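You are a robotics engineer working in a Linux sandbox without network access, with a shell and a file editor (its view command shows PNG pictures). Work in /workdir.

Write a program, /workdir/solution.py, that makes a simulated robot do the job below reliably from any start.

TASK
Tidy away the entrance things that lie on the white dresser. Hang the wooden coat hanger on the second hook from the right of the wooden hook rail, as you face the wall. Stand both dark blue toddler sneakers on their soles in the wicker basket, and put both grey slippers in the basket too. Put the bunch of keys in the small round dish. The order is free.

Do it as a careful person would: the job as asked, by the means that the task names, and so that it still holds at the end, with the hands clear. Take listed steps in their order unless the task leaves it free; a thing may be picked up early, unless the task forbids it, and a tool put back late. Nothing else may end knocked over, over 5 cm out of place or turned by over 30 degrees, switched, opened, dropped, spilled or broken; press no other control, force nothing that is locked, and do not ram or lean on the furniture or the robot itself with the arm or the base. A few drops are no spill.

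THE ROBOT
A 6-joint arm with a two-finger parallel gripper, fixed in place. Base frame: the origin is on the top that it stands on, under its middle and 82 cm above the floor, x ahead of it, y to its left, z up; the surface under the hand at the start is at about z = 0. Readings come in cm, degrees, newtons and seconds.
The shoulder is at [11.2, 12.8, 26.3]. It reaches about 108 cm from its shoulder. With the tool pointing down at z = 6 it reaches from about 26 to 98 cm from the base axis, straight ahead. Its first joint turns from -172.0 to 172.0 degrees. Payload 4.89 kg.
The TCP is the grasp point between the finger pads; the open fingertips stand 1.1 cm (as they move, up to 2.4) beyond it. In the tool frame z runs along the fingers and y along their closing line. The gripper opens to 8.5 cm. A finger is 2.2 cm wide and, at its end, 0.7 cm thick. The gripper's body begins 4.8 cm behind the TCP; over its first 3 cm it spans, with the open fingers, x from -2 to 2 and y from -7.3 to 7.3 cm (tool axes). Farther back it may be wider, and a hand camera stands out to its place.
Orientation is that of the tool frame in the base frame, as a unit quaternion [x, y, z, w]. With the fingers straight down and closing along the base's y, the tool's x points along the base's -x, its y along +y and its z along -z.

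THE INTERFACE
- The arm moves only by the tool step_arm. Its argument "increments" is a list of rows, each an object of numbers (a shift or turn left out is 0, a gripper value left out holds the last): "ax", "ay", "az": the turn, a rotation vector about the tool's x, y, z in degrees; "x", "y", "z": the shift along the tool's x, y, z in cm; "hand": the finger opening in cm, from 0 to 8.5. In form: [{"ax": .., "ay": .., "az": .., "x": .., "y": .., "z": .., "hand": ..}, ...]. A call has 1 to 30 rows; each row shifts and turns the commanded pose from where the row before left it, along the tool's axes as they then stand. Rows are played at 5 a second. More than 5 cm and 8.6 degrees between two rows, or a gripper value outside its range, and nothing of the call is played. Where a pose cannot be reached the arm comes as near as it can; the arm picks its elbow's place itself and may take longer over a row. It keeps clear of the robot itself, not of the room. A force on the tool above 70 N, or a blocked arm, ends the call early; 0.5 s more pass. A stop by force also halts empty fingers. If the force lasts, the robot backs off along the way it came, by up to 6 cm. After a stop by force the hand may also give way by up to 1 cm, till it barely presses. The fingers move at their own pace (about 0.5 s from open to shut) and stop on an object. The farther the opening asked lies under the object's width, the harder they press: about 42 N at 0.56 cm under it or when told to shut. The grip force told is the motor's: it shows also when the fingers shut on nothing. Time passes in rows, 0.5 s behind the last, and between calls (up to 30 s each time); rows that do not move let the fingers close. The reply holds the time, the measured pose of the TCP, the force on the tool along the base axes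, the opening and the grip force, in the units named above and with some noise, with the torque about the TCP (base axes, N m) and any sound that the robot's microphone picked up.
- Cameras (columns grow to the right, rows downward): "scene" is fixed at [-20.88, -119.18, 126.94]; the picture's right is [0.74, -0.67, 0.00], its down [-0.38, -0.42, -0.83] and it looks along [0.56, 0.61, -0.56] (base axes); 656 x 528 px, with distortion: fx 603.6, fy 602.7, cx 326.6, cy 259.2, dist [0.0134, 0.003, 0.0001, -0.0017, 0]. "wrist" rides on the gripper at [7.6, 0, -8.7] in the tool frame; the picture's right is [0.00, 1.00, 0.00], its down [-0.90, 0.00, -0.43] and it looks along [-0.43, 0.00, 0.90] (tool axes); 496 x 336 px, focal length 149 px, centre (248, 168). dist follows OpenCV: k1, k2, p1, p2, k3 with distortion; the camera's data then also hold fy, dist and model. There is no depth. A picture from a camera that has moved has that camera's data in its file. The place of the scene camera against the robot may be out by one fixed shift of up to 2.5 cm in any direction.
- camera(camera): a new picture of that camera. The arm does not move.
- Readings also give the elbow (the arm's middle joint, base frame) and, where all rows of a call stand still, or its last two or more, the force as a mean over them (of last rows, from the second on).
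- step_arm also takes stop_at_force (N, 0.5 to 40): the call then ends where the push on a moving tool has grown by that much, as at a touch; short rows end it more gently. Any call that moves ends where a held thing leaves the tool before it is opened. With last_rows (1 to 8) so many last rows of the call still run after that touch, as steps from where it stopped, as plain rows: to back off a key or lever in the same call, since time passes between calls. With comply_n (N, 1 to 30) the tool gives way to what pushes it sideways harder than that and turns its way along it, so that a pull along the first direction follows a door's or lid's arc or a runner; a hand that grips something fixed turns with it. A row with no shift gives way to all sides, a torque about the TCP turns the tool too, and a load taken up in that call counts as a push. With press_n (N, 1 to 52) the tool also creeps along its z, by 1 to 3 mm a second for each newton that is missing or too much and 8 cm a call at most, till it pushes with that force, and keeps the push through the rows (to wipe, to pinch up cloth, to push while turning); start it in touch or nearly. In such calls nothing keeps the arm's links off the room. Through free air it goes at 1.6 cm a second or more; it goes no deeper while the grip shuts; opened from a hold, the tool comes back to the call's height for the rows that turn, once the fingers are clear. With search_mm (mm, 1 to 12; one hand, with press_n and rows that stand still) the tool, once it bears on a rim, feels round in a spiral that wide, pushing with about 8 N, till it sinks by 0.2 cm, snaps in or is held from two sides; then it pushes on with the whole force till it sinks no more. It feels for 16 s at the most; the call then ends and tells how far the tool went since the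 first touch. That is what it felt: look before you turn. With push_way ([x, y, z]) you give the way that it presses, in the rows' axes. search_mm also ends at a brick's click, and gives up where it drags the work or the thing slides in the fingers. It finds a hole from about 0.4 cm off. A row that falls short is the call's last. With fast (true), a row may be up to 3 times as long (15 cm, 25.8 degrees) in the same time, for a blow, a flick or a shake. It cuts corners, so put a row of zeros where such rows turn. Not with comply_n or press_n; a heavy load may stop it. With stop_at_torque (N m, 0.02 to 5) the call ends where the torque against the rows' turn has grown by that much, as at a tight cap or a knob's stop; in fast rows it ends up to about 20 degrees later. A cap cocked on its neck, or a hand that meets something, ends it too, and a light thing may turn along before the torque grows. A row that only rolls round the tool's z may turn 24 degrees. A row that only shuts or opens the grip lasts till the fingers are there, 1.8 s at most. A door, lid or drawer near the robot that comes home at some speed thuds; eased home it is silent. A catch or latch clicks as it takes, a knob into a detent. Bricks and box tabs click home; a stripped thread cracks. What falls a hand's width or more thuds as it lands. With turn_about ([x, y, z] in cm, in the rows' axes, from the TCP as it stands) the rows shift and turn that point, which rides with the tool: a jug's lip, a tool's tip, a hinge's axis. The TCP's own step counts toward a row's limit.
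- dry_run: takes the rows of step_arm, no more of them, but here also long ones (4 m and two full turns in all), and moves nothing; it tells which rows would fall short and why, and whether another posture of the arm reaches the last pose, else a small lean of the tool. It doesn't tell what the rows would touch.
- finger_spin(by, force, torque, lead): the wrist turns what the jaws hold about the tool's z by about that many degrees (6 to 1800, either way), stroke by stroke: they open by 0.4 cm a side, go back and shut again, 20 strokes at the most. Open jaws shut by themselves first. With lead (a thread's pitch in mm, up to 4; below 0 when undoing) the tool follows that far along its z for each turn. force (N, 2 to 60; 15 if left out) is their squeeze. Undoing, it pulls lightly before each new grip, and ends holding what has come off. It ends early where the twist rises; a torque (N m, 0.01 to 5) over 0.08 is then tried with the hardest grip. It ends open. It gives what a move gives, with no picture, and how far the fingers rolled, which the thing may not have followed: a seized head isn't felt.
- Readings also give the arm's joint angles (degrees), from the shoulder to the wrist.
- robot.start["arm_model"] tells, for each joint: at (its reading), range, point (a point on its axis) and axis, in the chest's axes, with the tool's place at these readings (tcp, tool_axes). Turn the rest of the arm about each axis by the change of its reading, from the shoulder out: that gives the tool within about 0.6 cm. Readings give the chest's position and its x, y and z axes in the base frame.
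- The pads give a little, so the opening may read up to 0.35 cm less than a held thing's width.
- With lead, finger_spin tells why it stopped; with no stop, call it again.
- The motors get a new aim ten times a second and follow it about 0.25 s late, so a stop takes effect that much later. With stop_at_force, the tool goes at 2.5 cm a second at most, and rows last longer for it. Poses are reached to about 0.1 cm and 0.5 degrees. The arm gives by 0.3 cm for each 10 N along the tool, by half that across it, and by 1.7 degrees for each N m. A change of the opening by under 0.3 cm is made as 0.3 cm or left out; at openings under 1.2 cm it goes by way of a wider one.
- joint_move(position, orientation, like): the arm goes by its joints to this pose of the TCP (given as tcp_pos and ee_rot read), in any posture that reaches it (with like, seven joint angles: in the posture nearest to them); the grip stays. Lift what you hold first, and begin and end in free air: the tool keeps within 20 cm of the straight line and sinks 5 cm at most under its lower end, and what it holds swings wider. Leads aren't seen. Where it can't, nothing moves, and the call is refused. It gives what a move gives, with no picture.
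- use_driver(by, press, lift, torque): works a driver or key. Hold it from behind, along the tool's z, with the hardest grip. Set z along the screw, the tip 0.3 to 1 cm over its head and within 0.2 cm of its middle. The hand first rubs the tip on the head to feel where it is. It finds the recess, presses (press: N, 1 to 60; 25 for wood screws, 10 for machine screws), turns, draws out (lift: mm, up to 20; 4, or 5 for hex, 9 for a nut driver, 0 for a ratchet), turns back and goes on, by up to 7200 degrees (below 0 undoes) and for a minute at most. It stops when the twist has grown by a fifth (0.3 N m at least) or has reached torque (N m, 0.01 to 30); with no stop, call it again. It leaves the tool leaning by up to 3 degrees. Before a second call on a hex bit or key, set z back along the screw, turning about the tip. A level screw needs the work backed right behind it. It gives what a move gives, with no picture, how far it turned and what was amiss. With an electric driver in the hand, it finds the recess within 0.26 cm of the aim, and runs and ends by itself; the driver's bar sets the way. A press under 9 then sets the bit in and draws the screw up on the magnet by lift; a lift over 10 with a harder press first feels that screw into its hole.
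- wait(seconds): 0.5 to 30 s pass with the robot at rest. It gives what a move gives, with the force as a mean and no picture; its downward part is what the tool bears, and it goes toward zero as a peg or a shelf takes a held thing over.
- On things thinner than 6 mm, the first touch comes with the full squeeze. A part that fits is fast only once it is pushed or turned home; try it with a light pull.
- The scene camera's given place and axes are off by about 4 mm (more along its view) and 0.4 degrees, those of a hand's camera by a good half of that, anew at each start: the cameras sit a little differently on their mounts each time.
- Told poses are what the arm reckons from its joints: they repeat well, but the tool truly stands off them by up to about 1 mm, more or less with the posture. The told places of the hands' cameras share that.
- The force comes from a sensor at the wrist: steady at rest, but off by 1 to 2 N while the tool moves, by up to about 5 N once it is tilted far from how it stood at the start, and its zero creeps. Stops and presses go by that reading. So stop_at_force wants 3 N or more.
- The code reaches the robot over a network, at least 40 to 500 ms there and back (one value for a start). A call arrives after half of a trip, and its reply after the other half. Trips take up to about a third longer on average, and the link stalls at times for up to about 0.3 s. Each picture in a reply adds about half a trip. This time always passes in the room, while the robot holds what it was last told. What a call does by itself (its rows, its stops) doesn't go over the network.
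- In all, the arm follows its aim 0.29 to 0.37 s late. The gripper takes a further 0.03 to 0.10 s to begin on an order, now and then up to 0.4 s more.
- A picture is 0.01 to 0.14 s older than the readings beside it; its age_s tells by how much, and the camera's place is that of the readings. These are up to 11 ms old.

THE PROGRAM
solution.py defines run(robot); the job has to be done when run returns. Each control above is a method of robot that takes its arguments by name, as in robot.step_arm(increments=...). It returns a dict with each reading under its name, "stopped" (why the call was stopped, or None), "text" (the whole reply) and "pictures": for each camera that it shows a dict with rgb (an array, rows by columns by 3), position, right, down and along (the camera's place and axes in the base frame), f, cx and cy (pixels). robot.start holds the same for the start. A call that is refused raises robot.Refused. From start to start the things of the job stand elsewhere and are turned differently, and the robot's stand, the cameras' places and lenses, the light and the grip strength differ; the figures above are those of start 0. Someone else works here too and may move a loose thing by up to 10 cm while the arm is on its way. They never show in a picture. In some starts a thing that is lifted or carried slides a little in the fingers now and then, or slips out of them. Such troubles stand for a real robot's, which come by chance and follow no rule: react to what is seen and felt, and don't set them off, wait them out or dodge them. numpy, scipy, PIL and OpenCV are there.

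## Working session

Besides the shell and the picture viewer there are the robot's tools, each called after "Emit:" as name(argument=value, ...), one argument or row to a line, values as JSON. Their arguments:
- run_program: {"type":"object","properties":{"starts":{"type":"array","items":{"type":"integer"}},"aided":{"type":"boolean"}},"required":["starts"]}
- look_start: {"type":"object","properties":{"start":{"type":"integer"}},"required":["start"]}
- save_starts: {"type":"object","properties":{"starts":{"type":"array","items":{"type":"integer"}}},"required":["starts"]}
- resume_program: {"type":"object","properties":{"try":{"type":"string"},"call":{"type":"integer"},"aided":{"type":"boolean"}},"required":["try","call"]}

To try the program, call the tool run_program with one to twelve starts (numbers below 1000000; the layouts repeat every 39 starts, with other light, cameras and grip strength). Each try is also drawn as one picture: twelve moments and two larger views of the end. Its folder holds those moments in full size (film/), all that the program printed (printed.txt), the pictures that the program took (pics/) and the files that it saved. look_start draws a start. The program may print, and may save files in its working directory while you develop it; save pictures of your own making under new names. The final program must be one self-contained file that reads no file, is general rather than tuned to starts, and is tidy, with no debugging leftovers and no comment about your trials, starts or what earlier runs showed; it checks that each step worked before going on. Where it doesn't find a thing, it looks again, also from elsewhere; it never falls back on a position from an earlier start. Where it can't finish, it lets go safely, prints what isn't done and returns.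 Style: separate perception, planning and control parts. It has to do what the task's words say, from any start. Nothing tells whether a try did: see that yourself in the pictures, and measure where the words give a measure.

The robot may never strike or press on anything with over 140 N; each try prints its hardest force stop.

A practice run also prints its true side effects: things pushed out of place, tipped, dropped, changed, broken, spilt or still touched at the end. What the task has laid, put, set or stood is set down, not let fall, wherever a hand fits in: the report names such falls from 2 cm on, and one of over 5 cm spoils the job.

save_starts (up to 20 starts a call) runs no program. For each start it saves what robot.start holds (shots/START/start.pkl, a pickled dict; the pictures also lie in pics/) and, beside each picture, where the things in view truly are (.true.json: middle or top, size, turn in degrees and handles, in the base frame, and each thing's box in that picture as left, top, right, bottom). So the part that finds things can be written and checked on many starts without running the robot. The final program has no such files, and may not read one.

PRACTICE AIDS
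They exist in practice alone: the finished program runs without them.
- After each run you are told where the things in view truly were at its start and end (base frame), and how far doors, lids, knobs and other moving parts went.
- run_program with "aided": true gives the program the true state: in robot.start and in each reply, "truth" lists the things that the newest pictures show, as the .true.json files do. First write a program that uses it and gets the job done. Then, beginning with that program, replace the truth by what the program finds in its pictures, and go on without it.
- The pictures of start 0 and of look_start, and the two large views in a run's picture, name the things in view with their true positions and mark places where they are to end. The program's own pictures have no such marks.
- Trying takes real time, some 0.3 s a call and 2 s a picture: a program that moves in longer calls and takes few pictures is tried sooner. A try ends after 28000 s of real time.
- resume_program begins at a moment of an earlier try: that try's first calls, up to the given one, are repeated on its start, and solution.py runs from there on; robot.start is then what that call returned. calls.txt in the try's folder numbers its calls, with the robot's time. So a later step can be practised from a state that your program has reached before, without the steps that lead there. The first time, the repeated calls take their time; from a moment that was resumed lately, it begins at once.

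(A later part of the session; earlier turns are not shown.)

```bash
cd /workdir/dev; cat src/40_planning.py
```

```text
# =============================================================================
# Planning: what is in the way, routes, and where to look, grip and let go
# =============================================================================

ROBOT_STAND = [Box(Pose(), (-16, -19, 0), (19, 14, 10.5)),      # base plate
               Box(Pose(), (-1.5, -7.5, 0), (13.5, 7.5, 33)),   # first joint
               Box(Pose(), (-12, -19, 0), (-4, -11, 85)),       # mast
               Box(Pose(), (-14, -21, 82), (0, -7, 98))]        # mast head
UPPER_ARM_BALLS = np.vstack([[[0, 14, 0, 6.3]], ball_row((0, 13.8, 8), (0, 13.8, 35), 4.8, 5),
                             [[0, 14, UPPER_ARM, 6.3]]])
FOREARM_BALLS = np.vstack([[[0, 2, 0, 6.2]], ball_row((0, 0.7, 8), (0, 0.7, 32), 4.2, 5),
                           ball_row((0, -1.5, FOREARM), (0, 6, FOREARM), 4.3, 3)])
WRIST_BALLS = ball_row((-2.2, 0, 0), (6, 0, 0), 4.3, 3)
FINGER_BALLS = 12                          # the first of hand_balls


def hand_balls(opening):
    """Balls that cover the hand, in the tool frame."""
    tip, pad = fingertip(opening), opening / 2
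    sides = list(itertools.product((-1, 1), (-1, 1)))
    knuckle = (4.7 + 0.13 * opening - 0.004 * opening ** 2 + 0.35, -6.3 - 0.28 * opening)
    balls = [[0.5 * a, b * (pad + 0.65), tip - back, 0.65]
             for back in (0.65, 1.9, 3.2) for a, b in sides]
    for y, z in np.linspace((pad + 2.15, tip - 5.1), knuckle, 3):
        balls += [[a, b * y, z, 1.1] for a, b in sides]
    balls += [[0, 2.2, -8.8, 3.0], [0, -2.2, -8.8, 3.0], [-4, 0, -10.7, 2.1],
              [8.2, 0.6, -10, 2.0], [8.2, -0.6, -10, 2.0], [5.3, 0, -12, 1.2]]
    return np.vstack([balls, ball_row((0, 0, -12.8), (0, 0, -26.5), 4.3, 5)])


def placed(balls, frame):
    return np.c_[frame.world(balls[:, :3]), balls[:, 3]]


def robot_balls(q, tool, opening):
    """Balls that cover what the wrist camera can see of the robot."""
    balls = [placed(hand_balls(opening)[:-8], tool)]
    if q is not None:
        upper, fore = link_frames(q)[:2]
        balls += [placed(UPPER_ARM_BALLS, upper), placed(FOREARM_BALLS, fore)]
    return np.vstack(balls)


def ball_gap(some, others):
    spans = cdist(some[:, :3], others[:, :3]) - some[:, 3:] - others[:, 3]
    return float(spans.min(initial=np.inf))


def box_gap(balls, boxes):
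    return min([float((box.distance(balls[:, :3]) - balls[:, 3]).min()) for box in boxes],
               default=np.inf)


@dataclass
class Obstacles:
    """What the robot has to keep off, besides itself and the dresser's top."""
    boxes: list = field(default_factory=list)
    balls: np.ndarray = field(default_factory=lambda: np.zeros((0, 4)))

    def gap(self, balls):
        return min(box_gap(balls, self.boxes), ball_gap(balls, self.balls))

    def clearance(self, q, opening, load=None):
        """The least gap of the robot, with its load, to anything."""
        upper, fore, wrist, tool = link_frames(q)
        upper, fore = placed(UPPER_ARM_BALLS, upper), placed(FOREARM_BALLS, fore)
        wrist, hand = placed(WRIST_BALLS, wrist), placed(hand_balls(opening), tool)
        arm = np.vstack([upper[3:], fore, wrist, hand[FINGER_BALLS:]])
        front = hand if load is None else np.vstack([hand, placed(load, tool)])
        every = np.vstack([upper[3:], fore, wrist, front])
        return min(self.gap(every), float((arm[:, 2] - arm[:, 3]).min()),
                   box_gap(every, ROBOT_STAND), ball_gap(np.vstack([wrist, front]), upper),
                   ball_gap(front, fore[:6]), ball_gap(front, fore[6:]) + 0.8)

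    def clearance_along(self, poses, opening, load=None):
        """The least gap over tool poses that follow each other; -inf if one is out of reach."""
        least, before = np.inf, None
        for pose in poses:
            q = joints_for(pose)
            if q is None or (before is not None and np.abs(q - before).max() > 60):
                return -np.inf
            least, before = min(least, self.clearance(q, opening, load)), q
        return least


def wall_boxes(wall, with_fittings=True):
    """The wall, and the layer before it in which hooks and cupboards stand out."""
    boxes = [Box(wall, (-200, 0, -10), (200, 50, 250))]
    if with_fittings:
        boxes.append(Box(wall, (-200, -11.5, 36), (200, 0, 80)))
    return boxes


def basket_walls(basket):
    walls = []
    for turn in range(4):
        out, half = BASKET_INSIDE[turn % 2], BASKET_OUTSIDE[1 - turn % 2]
        foot = basket @ Pose(R=rot_z(90 * turn)) @ Pose((out, 0, 0), rot_y(BASKET_FLARE))
        walls.append(Box(foot, (0, -half, 0), (1.5, half, BASKET_HEIGHT + 0.2)))
    return walls


def near_obstacles(scene, *without):
    """For work close to the dresser, each thing counts with its own shape."""
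    things = [sighting.balls for sighting in scene.sightings(*without)]
    return Obstacles(wall_boxes(scene.wall) + basket_walls(scene.basket.pose),
                     np.vstack([scene.clutter, *things]))


def travel_obstacles(scene):
    """For free travel, everything on the dresser counts as one layer of clutter."""
    if scene.wall is None:
        return Obstacles()
    clutter = Box(Pose(), (-200, -200, -10), (200, 200, CLUTTER_HEIGHT))
    basket = Box(scene.basket.pose, (*-BASKET_OUTSIDE, 0), (*BASKET_OUTSIDE, BASKET_HEIGHT))
    return Obstacles(wall_boxes(scene.wall) + [clutter, basket])


def plan_route(start, goal, obstacles, opening, load=None):
    """Joint angles to pass through from start to goal, or None if no way is clear."""
    def gap(q):
        return obstacles.clearance(q, opening, load)

    def clear(a, b):
        steps = np.linspace(a, b, 2 + int(np.abs(b - a) @ (0.4, 0.4, 0.3, 0.15, 0.15, 0.15)))
        near_end = np.minimum(np.abs(steps - start).max(1), np.abs(steps - goal).max(1)) < 12
        return all(gap(q) >= (end_margin if near else margin) for q, near in zip(steps, near_end))

    def shifted(q, inward, rise):
        tool = tool_at(q)
        return joints_for(tool.moved(rise * UP - inward * heading(bearing(tool.p - SHOULDER))))

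    ends = min(gap(start), gap(goal))
    margin, end_margin = np.clip(ends - 0.3, 0.8, 2.0), min(ends - 0.3, 2.0)
    routes = [[start, goal]]
    for inward, rise in [(0, 6), (0, 12), (8, 8), (8, 18), (18, 0), (18, 12), (-10, 12), (30, 10)]:
        a, b = shifted(start, inward, rise), shifted(goal, inward, rise)
        routes += [[start, *via, goal] for via in ([a], [b], [a, b])
                   if all(q is not None for q in via)]
    for swing, lift, bend in itertools.product((0, -25, 25, -50, 50), (5, 25), (105, 75)):
        hub = (start + goal) / 2
        hub[:5] = hub[0] + swing, lift, bend, lift + bend, 90
        routes.append([start, hub, goal])
        routes.append([start, np.r_[hub[:5], start[5]], np.r_[hub[:5], goal[5]], goal])
    routes.sort(key=lambda r: np.sum(np.abs(np.diff(r, axis=0)) @ (1, 1, 0.7, 0.3, 0.3, 0.1)))
    return next((r for r in routes if all(map(clear, r, r[1:]))), None)


def plan_look(target, toward, distance, obstacles, now, wide=None):
    """A tool pose whose camera sees target from about that direction and distance.

    The target comes to lie in the part of the picture that the hand leaves free,
    and the picture's long side along the direction wide, if one is given.
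    """
    toward = unit(toward)
    side = unit(np.cross(toward, UP if abs(toward[2]) < 0.9 else (1, 0, 0)))
    base = np.c_[side, np.cross(toward, side), toward]
    options = []
    for tilt in range(0, 61, 10):
        for way, roll, scale in itertools.product(range(0, 360 if tilt else 1, 45),
                                                  range(0, 360, 30), (1, 1.25, 1.55)):
            axes = base @ rot_z(way) @ rot_x(tilt) @ rot_z(roll - way)
            pose = Pose(target - axes @ (LENS + (0, 0, distance * scale)), axes)
            q = joints_for(pose)
            if q is not None:
                effort = np.abs(q - now) @ (0.05, 0.05, 0.05, 0.05, 0.05, 0.08)
                askew = 0 if wide is None else 50 * (1 - (axes[:, 1] @ wide) ** 2)
                options.append((askew + tilt + 60 * (scale - 1) + effort, q, pose))
    options.sort(key=lambda option: option[0])
    return next((pose for _, q, pose in options
                 if obstacles.clearance(q, FULL_OPENING) > 2.5), None)


@dataclass
class Grasp:
    """Where the tool takes a thing, how wide it opens, and where it comes from."""
    tool: Pose
    opening: float
    hover: Pose
    near: Pose
    slide: np.ndarray = None         # for a thing that is only drawn along: by how much

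    @staticmethod
    def at(tool, opening, run=7.0):
        return Grasp(tool, opening, tool.back(run).moved((13 - run) * UP), tool.back(run))

    def carried(self, motion):
        """The same grasp of the thing after it has made a motion."""
        return replace(self, tool=motion @ self.tool, hover=motion @ self.hover, near=motion @ self.near)

    def clearance(self, obstacles, enough):
        gap = obstacles.clearance_along([self.tool], self.opening)
        if gap < enough:
            return gap
        poses = [self.hover, *way_in(self.near, self.tool, 4)]
        return obstacles.clearance_along(poses, self.opening)


@dataclass
class Drop:
    """Where the tool sets a thing down, and where it comes from."""
    tool: Pose
    hover: Pose


def way_in(hover, tool, steps=5):
    return [hover.toward(tool, share) for share in np.linspace(0, 1, steps)]


def best_of(options, clearance_of, enough, least=0.0):
    """The cheapest (cost, option) that is clear enough, else the best trade of both.

    clearance_of takes an option and the gap under which it is of no interest.
    """
    best, best_value = None, -np.inf
    for cost, option in sorted(options, key=lambda pair: pair[0]):
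        wanted = max(least, (best_value + cost) / 30)
        if wanted >= enough:
            break
        gap = clearance_of(option, wanted)
        if gap >= wanted:
            best, best_value = option, 30 * min(gap, enough) - cost
    return best


def best_grasp(options, make, obstacles, enough, least=0.0):
    option = best_of(options, lambda o, wanted: make(*o).clearance(obstacles, wanted), enough, least)
    return None if option is None else make(*option)


def low_grasp(point, yaw, pitch, opening, lean=0.0):
    """A grasp whose open fingertips reach down to the height of the point."""
    low_corner = FINGER_HALF_WIDTH * abs(sin(pitch)) + opening / 2 * abs(sin(lean))
    tips = Pose(np.add(point, low_corner * UP), tool_axes(yaw, pitch, lean))
    return Grasp.at(tips.back(fingertip(opening)), opening, run=5.0)


# ---- Shoes ------------------------------------------------------------------

def roll_of(shoe):
    """How far a shoe is rolled about its length."""
    return bearing((shoe.R[2, 2], shoe.R[2, 1]))


def plan_shoe_grasp(sighting, obstacles):
    """Take a shoe across its waist, tilting only as far as room and reach ask."""
    kind, shoe = sighting.kind, sighting.pose
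    roll = roll_of(shoe)
    square = (roll + 45) % 90 - 45                   # the lean at which the pads lie flat on it
    if abs(roll) < 45:
        places = [(x, 0, 4.0 if kind is SNEAKER else 2.9) for x in (-2.3, -3.8)]
    else:                                            # shallow, to leave its lower edge free
        places = [(x, sin(roll) * (kind is SNEAKER), 2.1) for x in (1.2, 2.6)]
    options = []
    for flip, place, skew, (opening, aside), pitch, lean in itertools.product(
            (0, 180), places, (0, -7, 7), ((7.2, 0), (6.2, 0), (7.8, 1.1), (7.8, -1.1)),
            (0, 12, 24, 36, -12, -24), (0, 8, -8, 16, -16, 24, -24, 32, -32)):
        askew = abs(lean - square * cos(flip))
        cost = (10 * (flip > 0) + 6 * (place != places[0]) + abs(skew) + 8 * (opening != 7.2)
                + 0.5 * abs(pitch) + 1.2 * askew)
        options.append((cost, (flip, place, skew, opening, aside, pitch, lean)))

    def grasp(flip, place, skew, opening, aside, pitch, lean):
        point = shoe.world(place) + aside * heading(shoe.yaw + 90)
        low_corner = fingertip(4) + (opening / 2 + 0.7) * abs(sin(lean)) + 0.4 * abs(sin(pitch))
        point[2] = max(point[2], sighting.floor + low_corner + 0.5)
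        return Grasp.at(Pose(point, tool_axes(shoe.yaw + flip + skew, pitch, lean)), opening)

    return best_grasp(options, grasp, obstacles, enough=1.2, least=-0.3)


def plan_shoe_drop(load, now, frame, spots, obstacles, most_tilt, leans):
    """Set a held shoe down across a frame's x, on one of its spots: (cost, x, y).

    Beside a wall the hand only has room if it leans away, and the shoe with it.
    Of equally good ways, the one nearest to the tool's pose now is taken.
    """
    kind, hold, width = load.kind, load.hold, load.free_opening
    balls, corners = load.balls, hold.world(kind.corners)
    middle = hold.world(kind.corners.mean(0) * UP)
    toe_turn, here = bearing(tool_axes(0) @ hold.R[:, 0]), frame.local(now.world(middle))
    options = []
    for toe, lean, pitch in itertools.product((90, -90), range(-leans, leans + 1, 4),
                                              range(-36, 37, 6)):
        axes = frame.R @ tool_axes(toe - toe_turn, pitch, lean)
        shoe = Pose(R=axes @ hold.R)
        slope = np.degrees(np.arcsin(abs(shoe.R[2, 0])))
        if shoe.tilt <= most_tilt and slope < 20:
            cost = (1.5 if kind is SNEAKER else 0.3) * abs(roll_of(shoe)) + 1.5 * slope \
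                + 0.2 * abs(lean) + 0.1 * abs(pitch) + 0.15 * now.gap(Pose(R=axes))[1]
            options += [(cost + extra + 0.8 * np.hypot(x - here[0], y - here[1]), (axes, x, y))
                        for extra, x, y in spots]

    def drop(axes, x, y):
        spot = frame.world((x, y, 0)) - axes @ middle
        spot[2] = frame.p[2] - (corners @ axes.T)[:, 2].min()
        return Drop(Pose(spot, axes), Pose(spot + (BASKET_HEIGHT + 2.0) * UP, axes))

    def clearance(option, wanted):
        d = drop(*option)
        gap = obstacles.clearance_along([d.tool], width)
        if gap < wanted:
            return gap
        return min(gap, obstacles.clearance_along(way_in(d.hover, d.tool), width - 1, balls) + 0.4)

    option = best_of(options, clearance, enough=0.7, least=-0.6)
    return None if option is None else drop(*option)


def plan_shoe_in_basket(load, now, basket, obstacles):
    """Slippers go to the basket's ends; that leaves its middle for the sneakers to stand in."""
    if load.kind is SLIPPER:
        slots, most_tilt = (10.8, 10.4, 9.6, 8.5, 6.5, 4.0, 0.0), 180
    else:
        slots, most_tilt = (3.75, 4.3, 3.2, 5.2, 2.2, 0.0, 6.5, 8.0), 16
    spots = [(12 * abs(slot - slots[0]) + 5 * abs(across), side * slot, across)
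             for slot in slots for side in (1, -1) for across in (0, 0.8, -0.8)]
    floor = basket.moved(BASKET_FLOOR * UP)
    return plan_shoe_drop(load, now, floor, spots, obstacles, most_tilt, leans=28)


def plan_shoe_aside(load, now, wall, obstacles):
    """Stand a shoe on a free part of the dresser, so nearly upright that it rolls onto its sole."""
    front = wall.local(SHOULDER)[1] + 2
    places = [p for p in Box(wall, (-30, front, 0), (60, -30, 0)).floor(3).reshape(-1, 3)
              if 42 < apart(p, SHOULDER) < 80]
    place = max(places, key=lambda p: obstacles.gap(np.array([[*p[:2], 3, 0]])))
    frame = Pose(place, rot_z(bearing(place - SHOULDER) + 90))
    spots = [(abs(x) + abs(y), x, y) for x in (0, -5, 5) for y in (0, -5, 5)]
    return plan_shoe_drop(load, now, frame, spots, obstacles, most_tilt=180, leans=64)


# ---- The hanger -------------------------------------------------------------

# The way of the loop's middle onto a hook, in the hook's frame, and how far the
# hanger's foot is swung out from the wall, so that its wood clears the lower prong.
THREADING = np.array([[0.0, -16.0, 70.4, 26], [0.0, -9.7, 70.4, 26], [0.0, -8.2, 69.5, 26],
                      [0.2, -7.0, 68.1, 26], [0.5, -6.25, 66.5, 26], [0.6, -5.5, 65.2, 23],
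                      [0.5, -4.9, 64.3, 14]])


def hanger_at(hook, overturned, x, y, z, swing):
    axes = rot_x(90 - swing) @ rot_y(180 * overturned)
    return hook @ Pose(np.array([-x if overturned else x, y, z]) - axes @ HANGER_LOOP, axes)


def plan_threading(hook, hold):
    """Tool poses that bring a held hanger before the bare wall, to the hook and onto it."""
    overturned = hold.R[2, 2] > 0
    return [hanger_at(hook, overturned, *step) @ hold.inverse()
            for step in (THREADING[0] - (0, 2, 12, 0), *THREADING)]


def plan_hanger_grasp(sighting, obstacles, hook, at_wall):
    """Take an arm of the hanger near its middle, so that the hand can also hang it up."""
    hanger = sighting.pose
    face_up = hanger if hanger.tilt < 90 else hanger @ HANGER_OVERTURNED
    options = [(2.5 * (out - 5.5) + abs(pitch) + 2 * abs(lean), (side, out, pitch, lean))
               for side, out, pitch, lean in itertools.product(
                   (-1, 1), (5.5, 6.5, 7.5, 9, 10.5), range(-24, 33, 4), (0, 5, -5, 10, -10))]

    def grasp(side, out, pitch, lean):
        point = face_up.world((side * out, -0.98 - (out - 5) * np.tan(np.radians(HANGER_SLOPE)), 0))
        inward = face_up.R @ (-side * cos(HANGER_SLOPE), sin(HANGER_SLOPE), 0)
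        rise = 0.15 + (fingertip(3.5) - fingertip(6.2)) * cos(pitch)
        return low_grasp(point + rise * UP, bearing(inward), pitch, 6.2, lean)

    def clearance(option, wanted):
        g = grasp(*option)
        gap = g.clearance(obstacles, wanted)
        if gap < wanted:
            return gap
        return min(gap, at_wall.clearance_along(plan_threading(hook, g.tool.inverse() @ hanger), 6.2))

    option = best_of(options, clearance, enough=1.2)
    return None if option is None else grasp(*option)


# ---- The keys ---------------------------------------------------------------

def plan_keys_pinch(sighting, obstacles):
    """Pinch the flat keys between their ring and a key's tip; that takes an upright hand."""
    options = [(0.2 * abs(angle) + 2 * pitch, (angle, side, pitch))
               for angle, side, pitch in itertools.product(KEY_FAN, (90, -90), (0, 4))]

    def grasp(angle, side, pitch):
        middle = sighting.pose.world(KEY_RING + (KEY_LENGTH - KEY_RING_RADIUS) / 2 * heading(angle))
        yaw = sighting.pose.yaw + angle + side
        return low_grasp((*middle[:2], 0), yaw, pitch, FULL_OPENING)

    return best_grasp(options, grasp, obstacles, enough=1.0, least=0.2)


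def plan_keys_slide(sighting, obstacles, wall):
    """Press the shut fingers on the keys and draw them to where they can be pinched.

    They go no nearer to the dresser's front edge than they, or the robot, already are.
    """
    keys = sighting.pose
    inward = bearing(SHOULDER - keys.p)
    front = min(wall.local(keys.p)[1], wall.local(SHOULDER)[1])

    def room(shift, wanted):
        end = replace(sighting, pose=keys.moved(shift))
        if wall.local(end.pose.p)[1] < front or plan_keys_pinch(end, obstacles) is None:
            return -np.inf
        start = obstacles.gap(sighting.balls)
        way = min(obstacles.gap(sighting.balls + (*share * shift, 0)) for share in np.linspace(0.2, 1, 9))
        return way if way < start - 0.1 else max(way, 1.0)

    shifts = [(length + 0.1 * abs(turn), length * heading(inward + turn))
              for length in range(4, 32, 2) for turn in range(-75, 76, 15)
              if apart(keys.p + length * heading(inward + turn), SHOULDER) < 88]
    shift = best_of(shifts, room, enough=1.5, least=0.2)
    if shift is None:
        return None

    def press(turn, pitch):
        axes = tool_axes(inward + 180 + turn, pitch)
        edge = (-FINGER_HALF_WIDTH * np.sign(pitch), 0, fingertip(0))
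        return Grasp.at(Pose(keys.world((-0.6, 0.4, KEYS_HEIGHT)) - axes @ edge, axes), 0.0, run=4.0)

    def clearance(option, wanted):
        g = press(*option)
        return min(g.clearance(obstacles, wanted), g.carried(Pose(shift / 2)).clearance(obstacles, wanted),
                   g.carried(Pose(shift)).clearance(obstacles, wanted))

    options = [(pitch + 0.1 * abs(turn), (turn, pitch))
               for pitch in range(5, 61, 5) for turn in range(-40, 41, 5)]
    option = best_of(options, clearance, enough=1.0)
    return None if option is None else replace(press(*option), slide=shift)


def plan_keys_grasp(sighting, obstacles, wall):
    return plan_keys_pinch(sighting, obstacles) or plan_keys_slide(sighting, obstacles, wall)


def plan_keys_drop(dish, load, obstacles):
    """Lower the keys over the dish's middle till the opened fingertips are just over its side."""
    outward, width = bearing(dish.p - SHOULDER), load.free_opening
    middle = load.hold.world((-0.1, 0, 0.35))
    tips = block((-FINGER_HALF_WIDTH, FINGER_HALF_WIDTH), (-width / 2 - 0.7, width / 2 + 0.7),
                 (fingertip(width - 1),))

    def drop(turn, pitch):
        axes = tool_axes(outward + turn, pitch)
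        reach = (tips - middle) @ axes.T
        side = np.interp(np.hypot(reach[:, 0], reach[:, 1]), (DISH_FLOOR_RADIUS, DISH_RADIUS),
                         (DISH_FLOOR, DISH_HEIGHT))
        tool = Pose(dish.p + (side - reach[:, 2]).max() * UP - axes @ middle, axes)
        return Drop(tool, tool.back(4).moved(8 * UP))

    def clearance(option, wanted):
        d = drop(*option)
        return obstacles.clearance_along(way_in(d.hover, d.tool, 3), width)

    options = [(pitch + 0.02 * abs(turn), (turn, pitch))
               for pitch in range(0, 61, 3) for turn in range(-180, 180, 5 if pitch else 20)]
    option = best_of(options, clearance, enough=1.0)
    return None if option is None else drop(*option)
```

```bash
cd /workdir/dev; cat src/50_control.py src/60_job.py
```

```text
# =============================================================================
# Control: moving the arm and the fingers
# =============================================================================

class Trouble(Exception):
    """A step could not be done as planned."""


class OutOfReach(Trouble):
    """The arm could not get to a pose."""


class Arm:
    """The robot's controls in terms of tool poses."""

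    MAX_ROWS = 30

    def __init__(self, robot):
        self.robot = robot
        self._read(robot.start)
        self.aim = self.pose                 # the commanded pose

    def _read(self, reply):
        self.pose = Pose(reply["tcp_pos"], Rotation.from_quat(reply["ee_rot"]).as_matrix())
        self.joints = np.delete(np.array(reply["joint angles"], float), 2)
        self.opening = float(reply["gripper_width"])
        self.squeeze = float(reply["gripper_force"])
        self.force = np.array(reply["contact_force"], float)
        self.stopped = reply["stopped"]

    def _play(self, poses, opening=None, **options):
        """One call through the poses.  True if it ran to its end."""
        rows = []
        for before, after in zip([self.aim, *poses], poses):
            steps = [*before.local(after.p), *before.turn_to(after)]
            rows.append(dict(zip(("x", "y", "z", "ax", "ay", "az"), map(float, steps))))
            if opening is not None:
                rows[-1]["hand"] = float(np.clip(opening, 0, FULL_OPENING))
        try:
            self._read(self.robot.step_arm(increments=rows, **options))
        except self.robot.Refused as refusal:
            raise Trouble(f"a move was refused ({refusal})") from None
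        distance, angle = self.pose.gap(poses[-1])
        arrived = not self.stopped and distance < 1.0 and angle < 3.0
        self.aim = poses[-1] if arrived else self.pose
        return arrived

    def _follow(self, path, step, opening=None, **options):
        """Follow closely spaced poses, starting and ending gently."""
        gaps = np.array([a.gap(b) for a, b in zip(path, path[1:])])
        marks = np.r_[0, np.cumsum((gaps / (step, min(8.0, 2.5 * step))).max(1) + 1e-9)]
        calls = int(np.ceil(marks[-1] / (self.MAX_ROWS - 3)))
        length = marks[-1] / calls
        count = int(np.ceil(length + 2)) if length > 1 else 1
        pace = np.minimum(1, np.minimum(np.arange(1, count + 1), np.arange(count, 0, -1)) / 3)
        for call in range(calls):
            at = np.interp(length * (call + np.cumsum(pace) / pace.sum()), marks, range(len(path)))
            index = np.minimum(at.astype(int), len(path) - 2)
            poses = [path[i].toward(path[i + 1], a - i) for i, a in zip(index, at)]
            if not self._play(poses, opening, **options):
                return False
        return True

    def straight(self, goal, step=2.0, touch=None, opening=None):
        """Move in a straight line; with touch, stop at that force.  True on arrival."""
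        options = {} if touch is None else {"stop_at_force": touch}
        return self._follow([self.aim, goal], step, opening, **options)

    def along(self, route, goal, step=4.0, opening=None):
        """Move through a route of joint angles to the goal.  True on arrival."""
        path = [self.aim]
        for a, b in zip(route, route[1:]):
            path += map(tool_at, np.linspace(a, b, 2 + int(np.abs(b - a).max() / 2))[1:])
        path[-1] = goal
        return self._follow(path, step, opening)

    def fingers(self, opening):
        return self._play([self.aim] * 2, opening)

    def release(self, opening):
        """Open the fingers; if one is underneath, it stays where it is."""
        across = self.aim.R[:, 1] * np.sign(self.aim.R[2, 1])
        if across[2] > sin(40):
            self._play([self.aim.moved(across * (opening - self.opening) / 2)] * 2, opening)
        if not self.fingers(opening):
            self.fingers(opening)

    def pinch_flat(self, tool):
        """Shut on something thin, with the fingertips gliding over the dresser."""
        self.straight(tool.moved(-UP), step=0.5, touch=4)
        tips, opening = self.pose.back(-fingertip(self.opening)).moved(0.02 * UP), self.opening
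        while opening > 4.5 and self.squeeze < 6:
            opening -= 0.45
            self._play([tips.back(fingertip(opening))] * 2, opening)
        self.fingers(self.opening - 0.6)

    def holds(self):
        return self.opening > 0.8 and self.squeeze > 4

    def rest(self, seconds):
        self._read(self.robot.wait(seconds=seconds))

    def picture(self):
        return self.robot.camera(camera="wrist")["pictures"]["wrist"]



# =============================================================================
# The job: look, plan, act and check, step by step
# =============================================================================

ATTEMPTS = 7                                 # for each thing


@dataclass
class Load:
    """What the hand holds: its pose in the tool frame, and where the tool took it."""
    thing: Thing
    hold: Pose
    grasp: Grasp
    free_opening: float

    @property
    def kind(self):
        return self.thing.sighting.kind

    @property
    def balls(self):
        return placed(self.kind.balls, self.hold)


class Tidier:
    """Does the job with an arm, in a scene."""

    def __init__(self, robot):
        self.arm, self.scene = Arm(robot), Scene()
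        self.load = None
        self.way_out = []                    # the poses that lead the hand back into free air

    # ---- Moving ---------------------------------------------------------------

    def check_load(self):
        if self.load and not self.arm.holds():
            thing, self.load = self.load.thing, None
            thing.expect_at(Pose((*self.arm.pose.p[:2], 0), thing.pose.R))
            thing.handled = True
            raise Trouble(f"the {thing.name} slipped out of the fingers")

    def move(self, goal, **how):
        """Go to a pose in a straight line.  True on arrival."""
        arrived = self.arm.straight(goal, **how)
        self.check_load()
        return arrived

    def withdraw(self):
        """Take the way out, also past a stop as the fingers come off something."""
        while self.way_out:
            if not self.move(self.way_out[0]):
                self.move(self.way_out[0])
            del self.way_out[0]

    def travel(self, goal, opening=None):
        """Go to a pose by a route through free air."""
        arm = self.arm
        self.withdraw()
        for _ in range(3):
            target = joints_for(goal, slack=3)
            route = None if target is None else plan_route(
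                arm.joints, target, travel_obstacles(self.scene), max(arm.opening, opening or 0),
                self.load and self.load.balls)
            if route is None:
                raise OutOfReach("no clear route")
            arrived = arm.along(route, goal, opening=opening)
            self.check_load()
            if arrived:
                return
        raise OutOfReach("the arm did not arrive")

    # ---- Looking --------------------------------------------------------------

    def view(self, picture=None, past_load=False):
        arm = self.arm
        balls = robot_balls(arm.joints, arm.pose, arm.opening)
        if past_load and self.load:
            balls = np.vstack([balls, placed(self.load.balls, arm.pose)])
        return View(picture or arm.picture(), balls)

    def look(self, target, toward, distance, wide=False):
        """A view of a target from about that distance, and direction in the wall's frame."""
        axes = self.scene.wall.R
        for further in (0, 6, 14):
            pose = plan_look(np.asarray(target, float), axes @ toward, distance + further,
                             travel_obstacles(self.scene), self.arm.joints,
                             axes[:, 0] if wide else None)
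            with suppress(OutOfReach):
                if pose is not None:
                    self.travel(pose, None if self.load else FULL_OPENING)
                    break
        return self.view(past_load=True)

    def look_into_basket(self):
        views = [self.look(self.scene.basket.pose.p, -UP, 44 if self.load else 35, wide=True)]
        self.scene.follow_basket(views)
        return views

    def find_basket(self):
        """Look about from the start pose, which is high above everything."""
        home, views = self.arm.joints, [self.view(self.arm.robot.start["pictures"]["wrist"])]
        for swing in (0, 50, -50, 100, -100):
            for roll in (-70, 70):
                with suppress(OutOfReach):
                    self.travel(tool_at(np.clip(home + (swing, 0, 0, 0, 0, roll), *JOINT_RANGE.T)))
                    views.append(self.view())
            for basket in search(BASKET, views, around(SHOULDER, 110)):
                if basket.convincing():
                    if basket.pose.local(SHOULDER)[1] > 0:
                        basket.pose = basket.pose @ Pose(R=rot_z(180))
                    self.scene.basket.sighting = basket
                    return
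        raise Trouble("the basket was not found")

    def find_wall(self):
        """Find the rail on the wall behind the basket, and measure the hook from close by."""
        scene = self.scene
        scene.wall = scene.basket.pose @ RAIL_FROM_BASKET
        for along in (0, -25, 25):
            views = [self.look(scene.wall.world((along, -2, 65)), (0, 1, -0.25), 38, wide=True)]
            rail = find_rail(views, scene.wall @ Pose((along, 0, 0)))
            if rail.convincing():
                break
        else:
            raise Trouble("the hook rail was not found")
        scene.wall = rail.pose
        aslant = -0.5 * np.sign(scene.hook.local(SHOULDER)[0])
        views.append(self.look(scene.hook.world((0, -4, 65)), (aslant, 1, -0.1), 26, wide=True))
        scene.wall = refine(RAIL, views, rail.pose, level_freedom(rail.pose, 0.6, 0.6)).pose

    def survey(self, shift=0.0):
        """Look all over the dresser."""
        spots = (-10, -58), (18, -60), (46, -58), (46, -28), (18, -28), (-10, -30)
        self.scene.take_stock([self.look(self.scene.wall.world((x + shift, y, 0)), -UP, 42, wide=True)
                               for x, y in spots])

    def find(self, thing):
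        """Look for a thing: where it was, also from the sides, and then everywhere."""
        if thing.sighting:
            views = []
            for toward in (-UP, (0.4, 0.2, -1), (-0.4, 0.2, -1)):
                views.append(self.look((*thing.pose.p[:2], 0), toward, 32))
                if self.scene.follow(thing, views, reach=26):
                    return
            if not thing.handled:
                self.scene.mirages.append(thing.sighting)
        thing.sighting = None
        for shift in (-8, 8):
            self.survey(shift)
            if thing.sighting:
                return
        raise Trouble(f"the {thing.name} was not found")

    def see_load(self, view):
        """Measure how the load sits in the fingers."""
        load, tool = self.load, self.arm.pose
        kind = load.kind.squashed(load.hold.R[1], self.arm.opening)
        seen = refine_held(kind, view, tool, load.hold)
        if seen.convincing(0.8):
            load.hold = tool.inverse() @ seen.pose

    # ---- Picking up and letting go ----------------------------------------------

    def reach_for(self, thing, plan):
        """Bring the fingers close to a thing, following it if it is moved.  Gives the grasp."""
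        for _ in range(5):
            planned_at, grasp = thing.pose, plan(thing.sighting, near_obstacles(self.scene, thing))
            if grasp is None:
                raise Trouble(f"no way to take the {thing.name}")
            self.travel(grasp.hover, grasp.opening)
            found = self.scene.follow(thing, [self.view()])
            if found and np.less(planned_at.gap(thing.pose), (1.0, 8)).all():
                self.way_out = [grasp.hover]
                self.move(grasp.carried(thing.pose @ planned_at.inverse()).near)
                if self.scene.confirm(thing, self.view()):
                    self.way_out = [self.arm.aim, grasp.hover]
                    return grasp.carried(thing.pose @ planned_at.inverse())
                self.withdraw()
                found = self.scene.follow(thing, [self.view()])
            if not found:
                self.find(thing)
        raise Trouble(f"the {thing.name} did not stay in place")

    def pick(self, thing, plan, shut_to):
        """Take a thing between the fingers and lift it."""
        grasp = self.reach_for(thing, plan)
        self.move(grasp.tool, step=1.0, touch=5)
        if self.arm.pose.gap(grasp.tool)[0] > 0.7 or not self.scene.confirm(thing, self.view()):
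            raise Trouble(f"the fingers did not get round the {thing.name}")
        self.arm.fingers(shut_to)
        self.lift(thing, grasp, max(self.arm.opening + 1.1, 5.4), BASKET_HEIGHT + 2.5)
        self.see_load(self.view())

    def lift(self, thing, grasp, free_opening, height):
        tool = self.arm.pose
        if not self.arm.holds():
            self.arm.fingers(grasp.opening)
            raise Trouble(f"the fingers missed the {thing.name}")
        hold = tool.inverse() @ thing.pose
        if thing in self.scene.shoes and thing.pose.tilt < 20:
            hold.p[1] -= hold.world(3 * UP)[1]                   # the fingers have centred it
        self.load = Load(thing, hold, grasp, min(free_opening, FULL_OPENING))
        rise = tool.moved((height - thing.sighting.floor) * UP)
        obstacles = near_obstacles(self.scene, thing)
        if obstacles.clearance_along(way_in(rise, tool), self.arm.opening) > -0.3:
            self.way_out = [rise]
        else:
            self.way_out = [tool.moved(UP), grasp.near.moved(UP), grasp.hover]
        self.withdraw()
        thing.expect_at(self.arm.pose @ hold)

    def set_down(self, drop, below=1.8):
        """Lower the load till it touches, let go and draw the hand back."""
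        self.way_out = [drop.hover]
        self.move(drop.hover.toward(drop.tool, 0.6), touch=7)
        if not self.arm.stopped:
            self.move(drop.tool.moved(-below * UP), step=0.6, touch=6)
        if self.arm.pose.p[2] > drop.tool.p[2] + 1.8:
            raise Trouble(f"something is in the way of the {self.load.thing.name}")
        self.let_go()
        self.withdraw()

    def let_go(self):
        load, self.load = self.load, None
        load.thing.expect_at(self.arm.pose @ load.hold)
        load.thing.handled = True
        self.arm.release(load.free_opening)
        if abs(self.arm.pose.R[2, 1]) > sin(40):                 # a finger is under the thing
            self.way_out.insert(0, self.arm.pose.back(6))

    def put_back(self):
        """Lay the load down where it was taken."""
        grasp = self.load.grasp
        self.travel(grasp.hover.moved(2 * UP))
        self.way_out = [grasp.near, grasp.hover]
        self.move(grasp.near, touch=7)
        if not self.arm.stopped:
            self.move(grasp.tool.moved(-0.3 * UP), step=0.6, touch=6)
        self.let_go()

    # ---- The shoes ----------------------------------------------------------------

    def stow_shoe(self, shoe):
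        scene = self.scene
        self.pick(shoe, plan_shoe_grasp, shut_to=1.0)

        def plan():
            return plan_shoe_in_basket(self.load, self.arm.pose, scene.basket.pose,
                                       near_obstacles(scene, shoe))

        drop = plan()
        for turn in range(4):
            if drop is None:
                break
            self.travel(drop.hover)
            picture = self.arm.picture()
            self.see_load(self.view(picture))
            if turn == 0 and not scene.confirm_basket(self.view(picture, past_load=True)):
                self.look_into_basket()
            drop = plan()
            if drop and np.less(drop.hover.gap(self.arm.pose), (2.5, 15)).all():
                self.move(drop.hover)
                self.set_down(drop)
                return
        self.stand_aside()

    def stand_aside(self):
        """Stand the held shoe on a free part of the dresser, to take it anew."""
        thing = self.load.thing
        drop = plan_shoe_aside(self.load, self.arm.pose, self.scene.wall,
                               near_obstacles(self.scene, thing))
        if drop is None:
            raise Trouble(f"no place for the {thing.name}")
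        self.travel(drop.hover)
        self.set_down(drop)

    def check_shoe(self, shoe):
        scene, views = self.scene, self.look_into_basket()
        if not (shoe.sighting and scene.in_basket(shoe.sighting)
                and scene.follow(shoe, views, reach=8) and scene.is_stowed(shoe)):
            self.find(shoe)
        return scene.is_stowed(shoe)

    # ---- The hanger -----------------------------------------------------------------

    def hang_hanger(self, hanger):
        hook, at_wall = self.scene.hook, Obstacles(wall_boxes(self.scene.wall, with_fittings=False))
        self.pick(hanger, partial(plan_hanger_grasp, hook=hook, at_wall=at_wall), shut_to=2.0)
        self.load.free_opening = 6.5
        for stage in (0, 1):
            self.travel(plan_threading(hook, self.load.hold)[stage])
            self.see_load(self.view())
        path = plan_threading(hook, self.load.hold)[1:]
        if at_wall.clearance_along(path, self.load.free_opening) < 0.5:
            raise Trouble("the hanger sits too crookedly in the fingers")
        for index, pose in enumerate(path):
            how = {"step": 1.0} if index < 2 else {"step": 0.4, "touch": 4}
            if not self.move(pose, **how):
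                break
            self.way_out.insert(0, pose)
        if self.arm.pose.gap(path[-1])[0] > 1.6:
            raise Trouble("the hanger's loop met the hook too early")
        self.way_out = [self.arm.pose.back(4), self.arm.pose.back(12)]
        self.let_go()
        hanger.sighting = None
        self.withdraw()

    def check_hanger(self, hanger):
        hook = self.scene.hook
        if hanger.done or hanger.sighting is None:
            for aslant in (0, 0.5, -0.5):
                view = self.look(hook.world((0, -4, 58)), (aslant, 1, -0.15), 30, wide=True)
                hanger.sighting = find_hanging([view], hook)
                if hanger.sighting:
                    return True
        self.find(hanger)
        return False

    # ---- The keys -------------------------------------------------------------------

    def put_keys_in_dish(self, keys):
        dish = self.scene.dish
        self.find(dish)
        self.pick_keys(keys)
        for _ in range(3):
            planned_at = dish.pose
            drop = plan_keys_drop(dish.pose, self.load, near_obstacles(self.scene, keys, dish))
            if drop is None:
                raise Trouble("no way to the dish")
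            self.travel(drop.hover)
            found = self.scene.follow(dish, [self.view(past_load=True)])
            shift = dish.pose.p - planned_at.p
            if not found:
                self.find(dish)
            elif np.linalg.norm(shift) < 1.0:
                self.set_down(Drop(drop.tool.moved(shift), drop.hover.moved(shift)), below=0)
                return
        raise Trouble("the dish did not stay in place")

    def pick_keys(self, keys):
        """Draw the keys into reach if need be, pinch them and lift them."""
        for _ in range(5):
            grasp = self.reach_for(keys, partial(plan_keys_grasp, wall=self.scene.wall))
            self.move(grasp.tool.moved(1.5 * UP), step=1.0, touch=5)
            if not self.scene.confirm(keys, self.view()):
                self.find(keys)
            elif grasp.slide is not None:
                self.slide_keys(keys, grasp)
            else:
                self.arm.pinch_flat(grasp.tool)
                self.lift(keys, grasp, self.arm.opening + 0.9, CLUTTER_HEIGHT + 3)
                return
        raise Trouble("the keys could not be brought into reach")

    def slide_keys(self, keys, grasp):
        self.move(grasp.tool.moved(-0.8 * UP), step=0.5, touch=4)
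        pressed = self.arm.pose.moved(-0.25 * UP)
        self.move(pressed)
        self.move(pressed.moved(grasp.slide), step=1.0)
        self.way_out = [self.arm.pose.moved(2 * UP), grasp.hover.moved(grasp.slide)]
        self.withdraw()
        keys.expect_at(keys.pose.moved(grasp.slide))
        if not self.scene.follow(keys, [self.view()], reach=np.linalg.norm(grasp.slide) + 6):
            self.find(keys)

    def check_keys(self, keys):
        scene = self.scene
        if keys.handled and scene.dish.sighting:
            for toward in (-UP, (-0.4, 0.2, -1)):
                views = [self.look(scene.dish.pose.p, toward, 20)]
                scene.follow(scene.dish, views)
                if scene.keys_are_in_dish(views):
                    return True
        self.find(keys)
        return False

    # ---- The whole ------------------------------------------------------------------

    def recover(self, trouble):
        """Get the hand empty and into free air."""
        print(f"Trouble: {trouble}.")
        with suppress(Trouble):
            if self.load:
                self.put_back()
        with suppress(Trouble):
            self.withdraw()
        self.arm.rest(1.0)

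    def work_on(self, thing, step, check):
        """Do a step and check it, till the thing is in its place or its attempts are used up."""
        known = thing.sighting is not None and thing.attempts == 0
        while not thing.done and thing.attempts <= ATTEMPTS:
            try:
                thing.done = not known and check(thing)
                known = False
                if not thing.done:
                    thing.attempts += 1
                    if thing.attempts <= ATTEMPTS:
                        step(thing)
            except Trouble as trouble:
                thing.attempts += 1
                self.recover(trouble)

    def inspect(self, chores):
        """Look once more at all that is done."""
        for thing, _, check in reversed(chores):
            try:
                thing.done = thing.done and check(thing)
            except Trouble as trouble:
                thing.done = False
                self.recover(trouble)

    def tidy(self):
        scene = self.scene
        chores = [*[(shoe, self.stow_shoe, self.check_shoe) for shoe in scene.shoes],
                  (scene.hanger, self.hang_hanger, self.check_hanger),
                  (scene.keys, self.put_keys_in_dish, self.check_keys)]
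        self.find_basket()
        self.find_wall()
        self.survey()
        for _ in range(3):
            for chore in chores:
                self.work_on(*chore)
            self.inspect(chores)
            if all(thing.done or thing.attempts > ATTEMPTS for thing, _, _ in chores):
                break


def run(robot):
    tidier = Tidier(robot)
    try:
        tidier.tidy()
    except Trouble as trouble:
        tidier.recover(trouble)
    scene = tidier.scene
    left = [thing.name for thing in scene.loose if not thing.done and thing is not scene.dish]
    print("Not done: " + ", ".join(left) + "." if left else "Everything is tidied away.")
```

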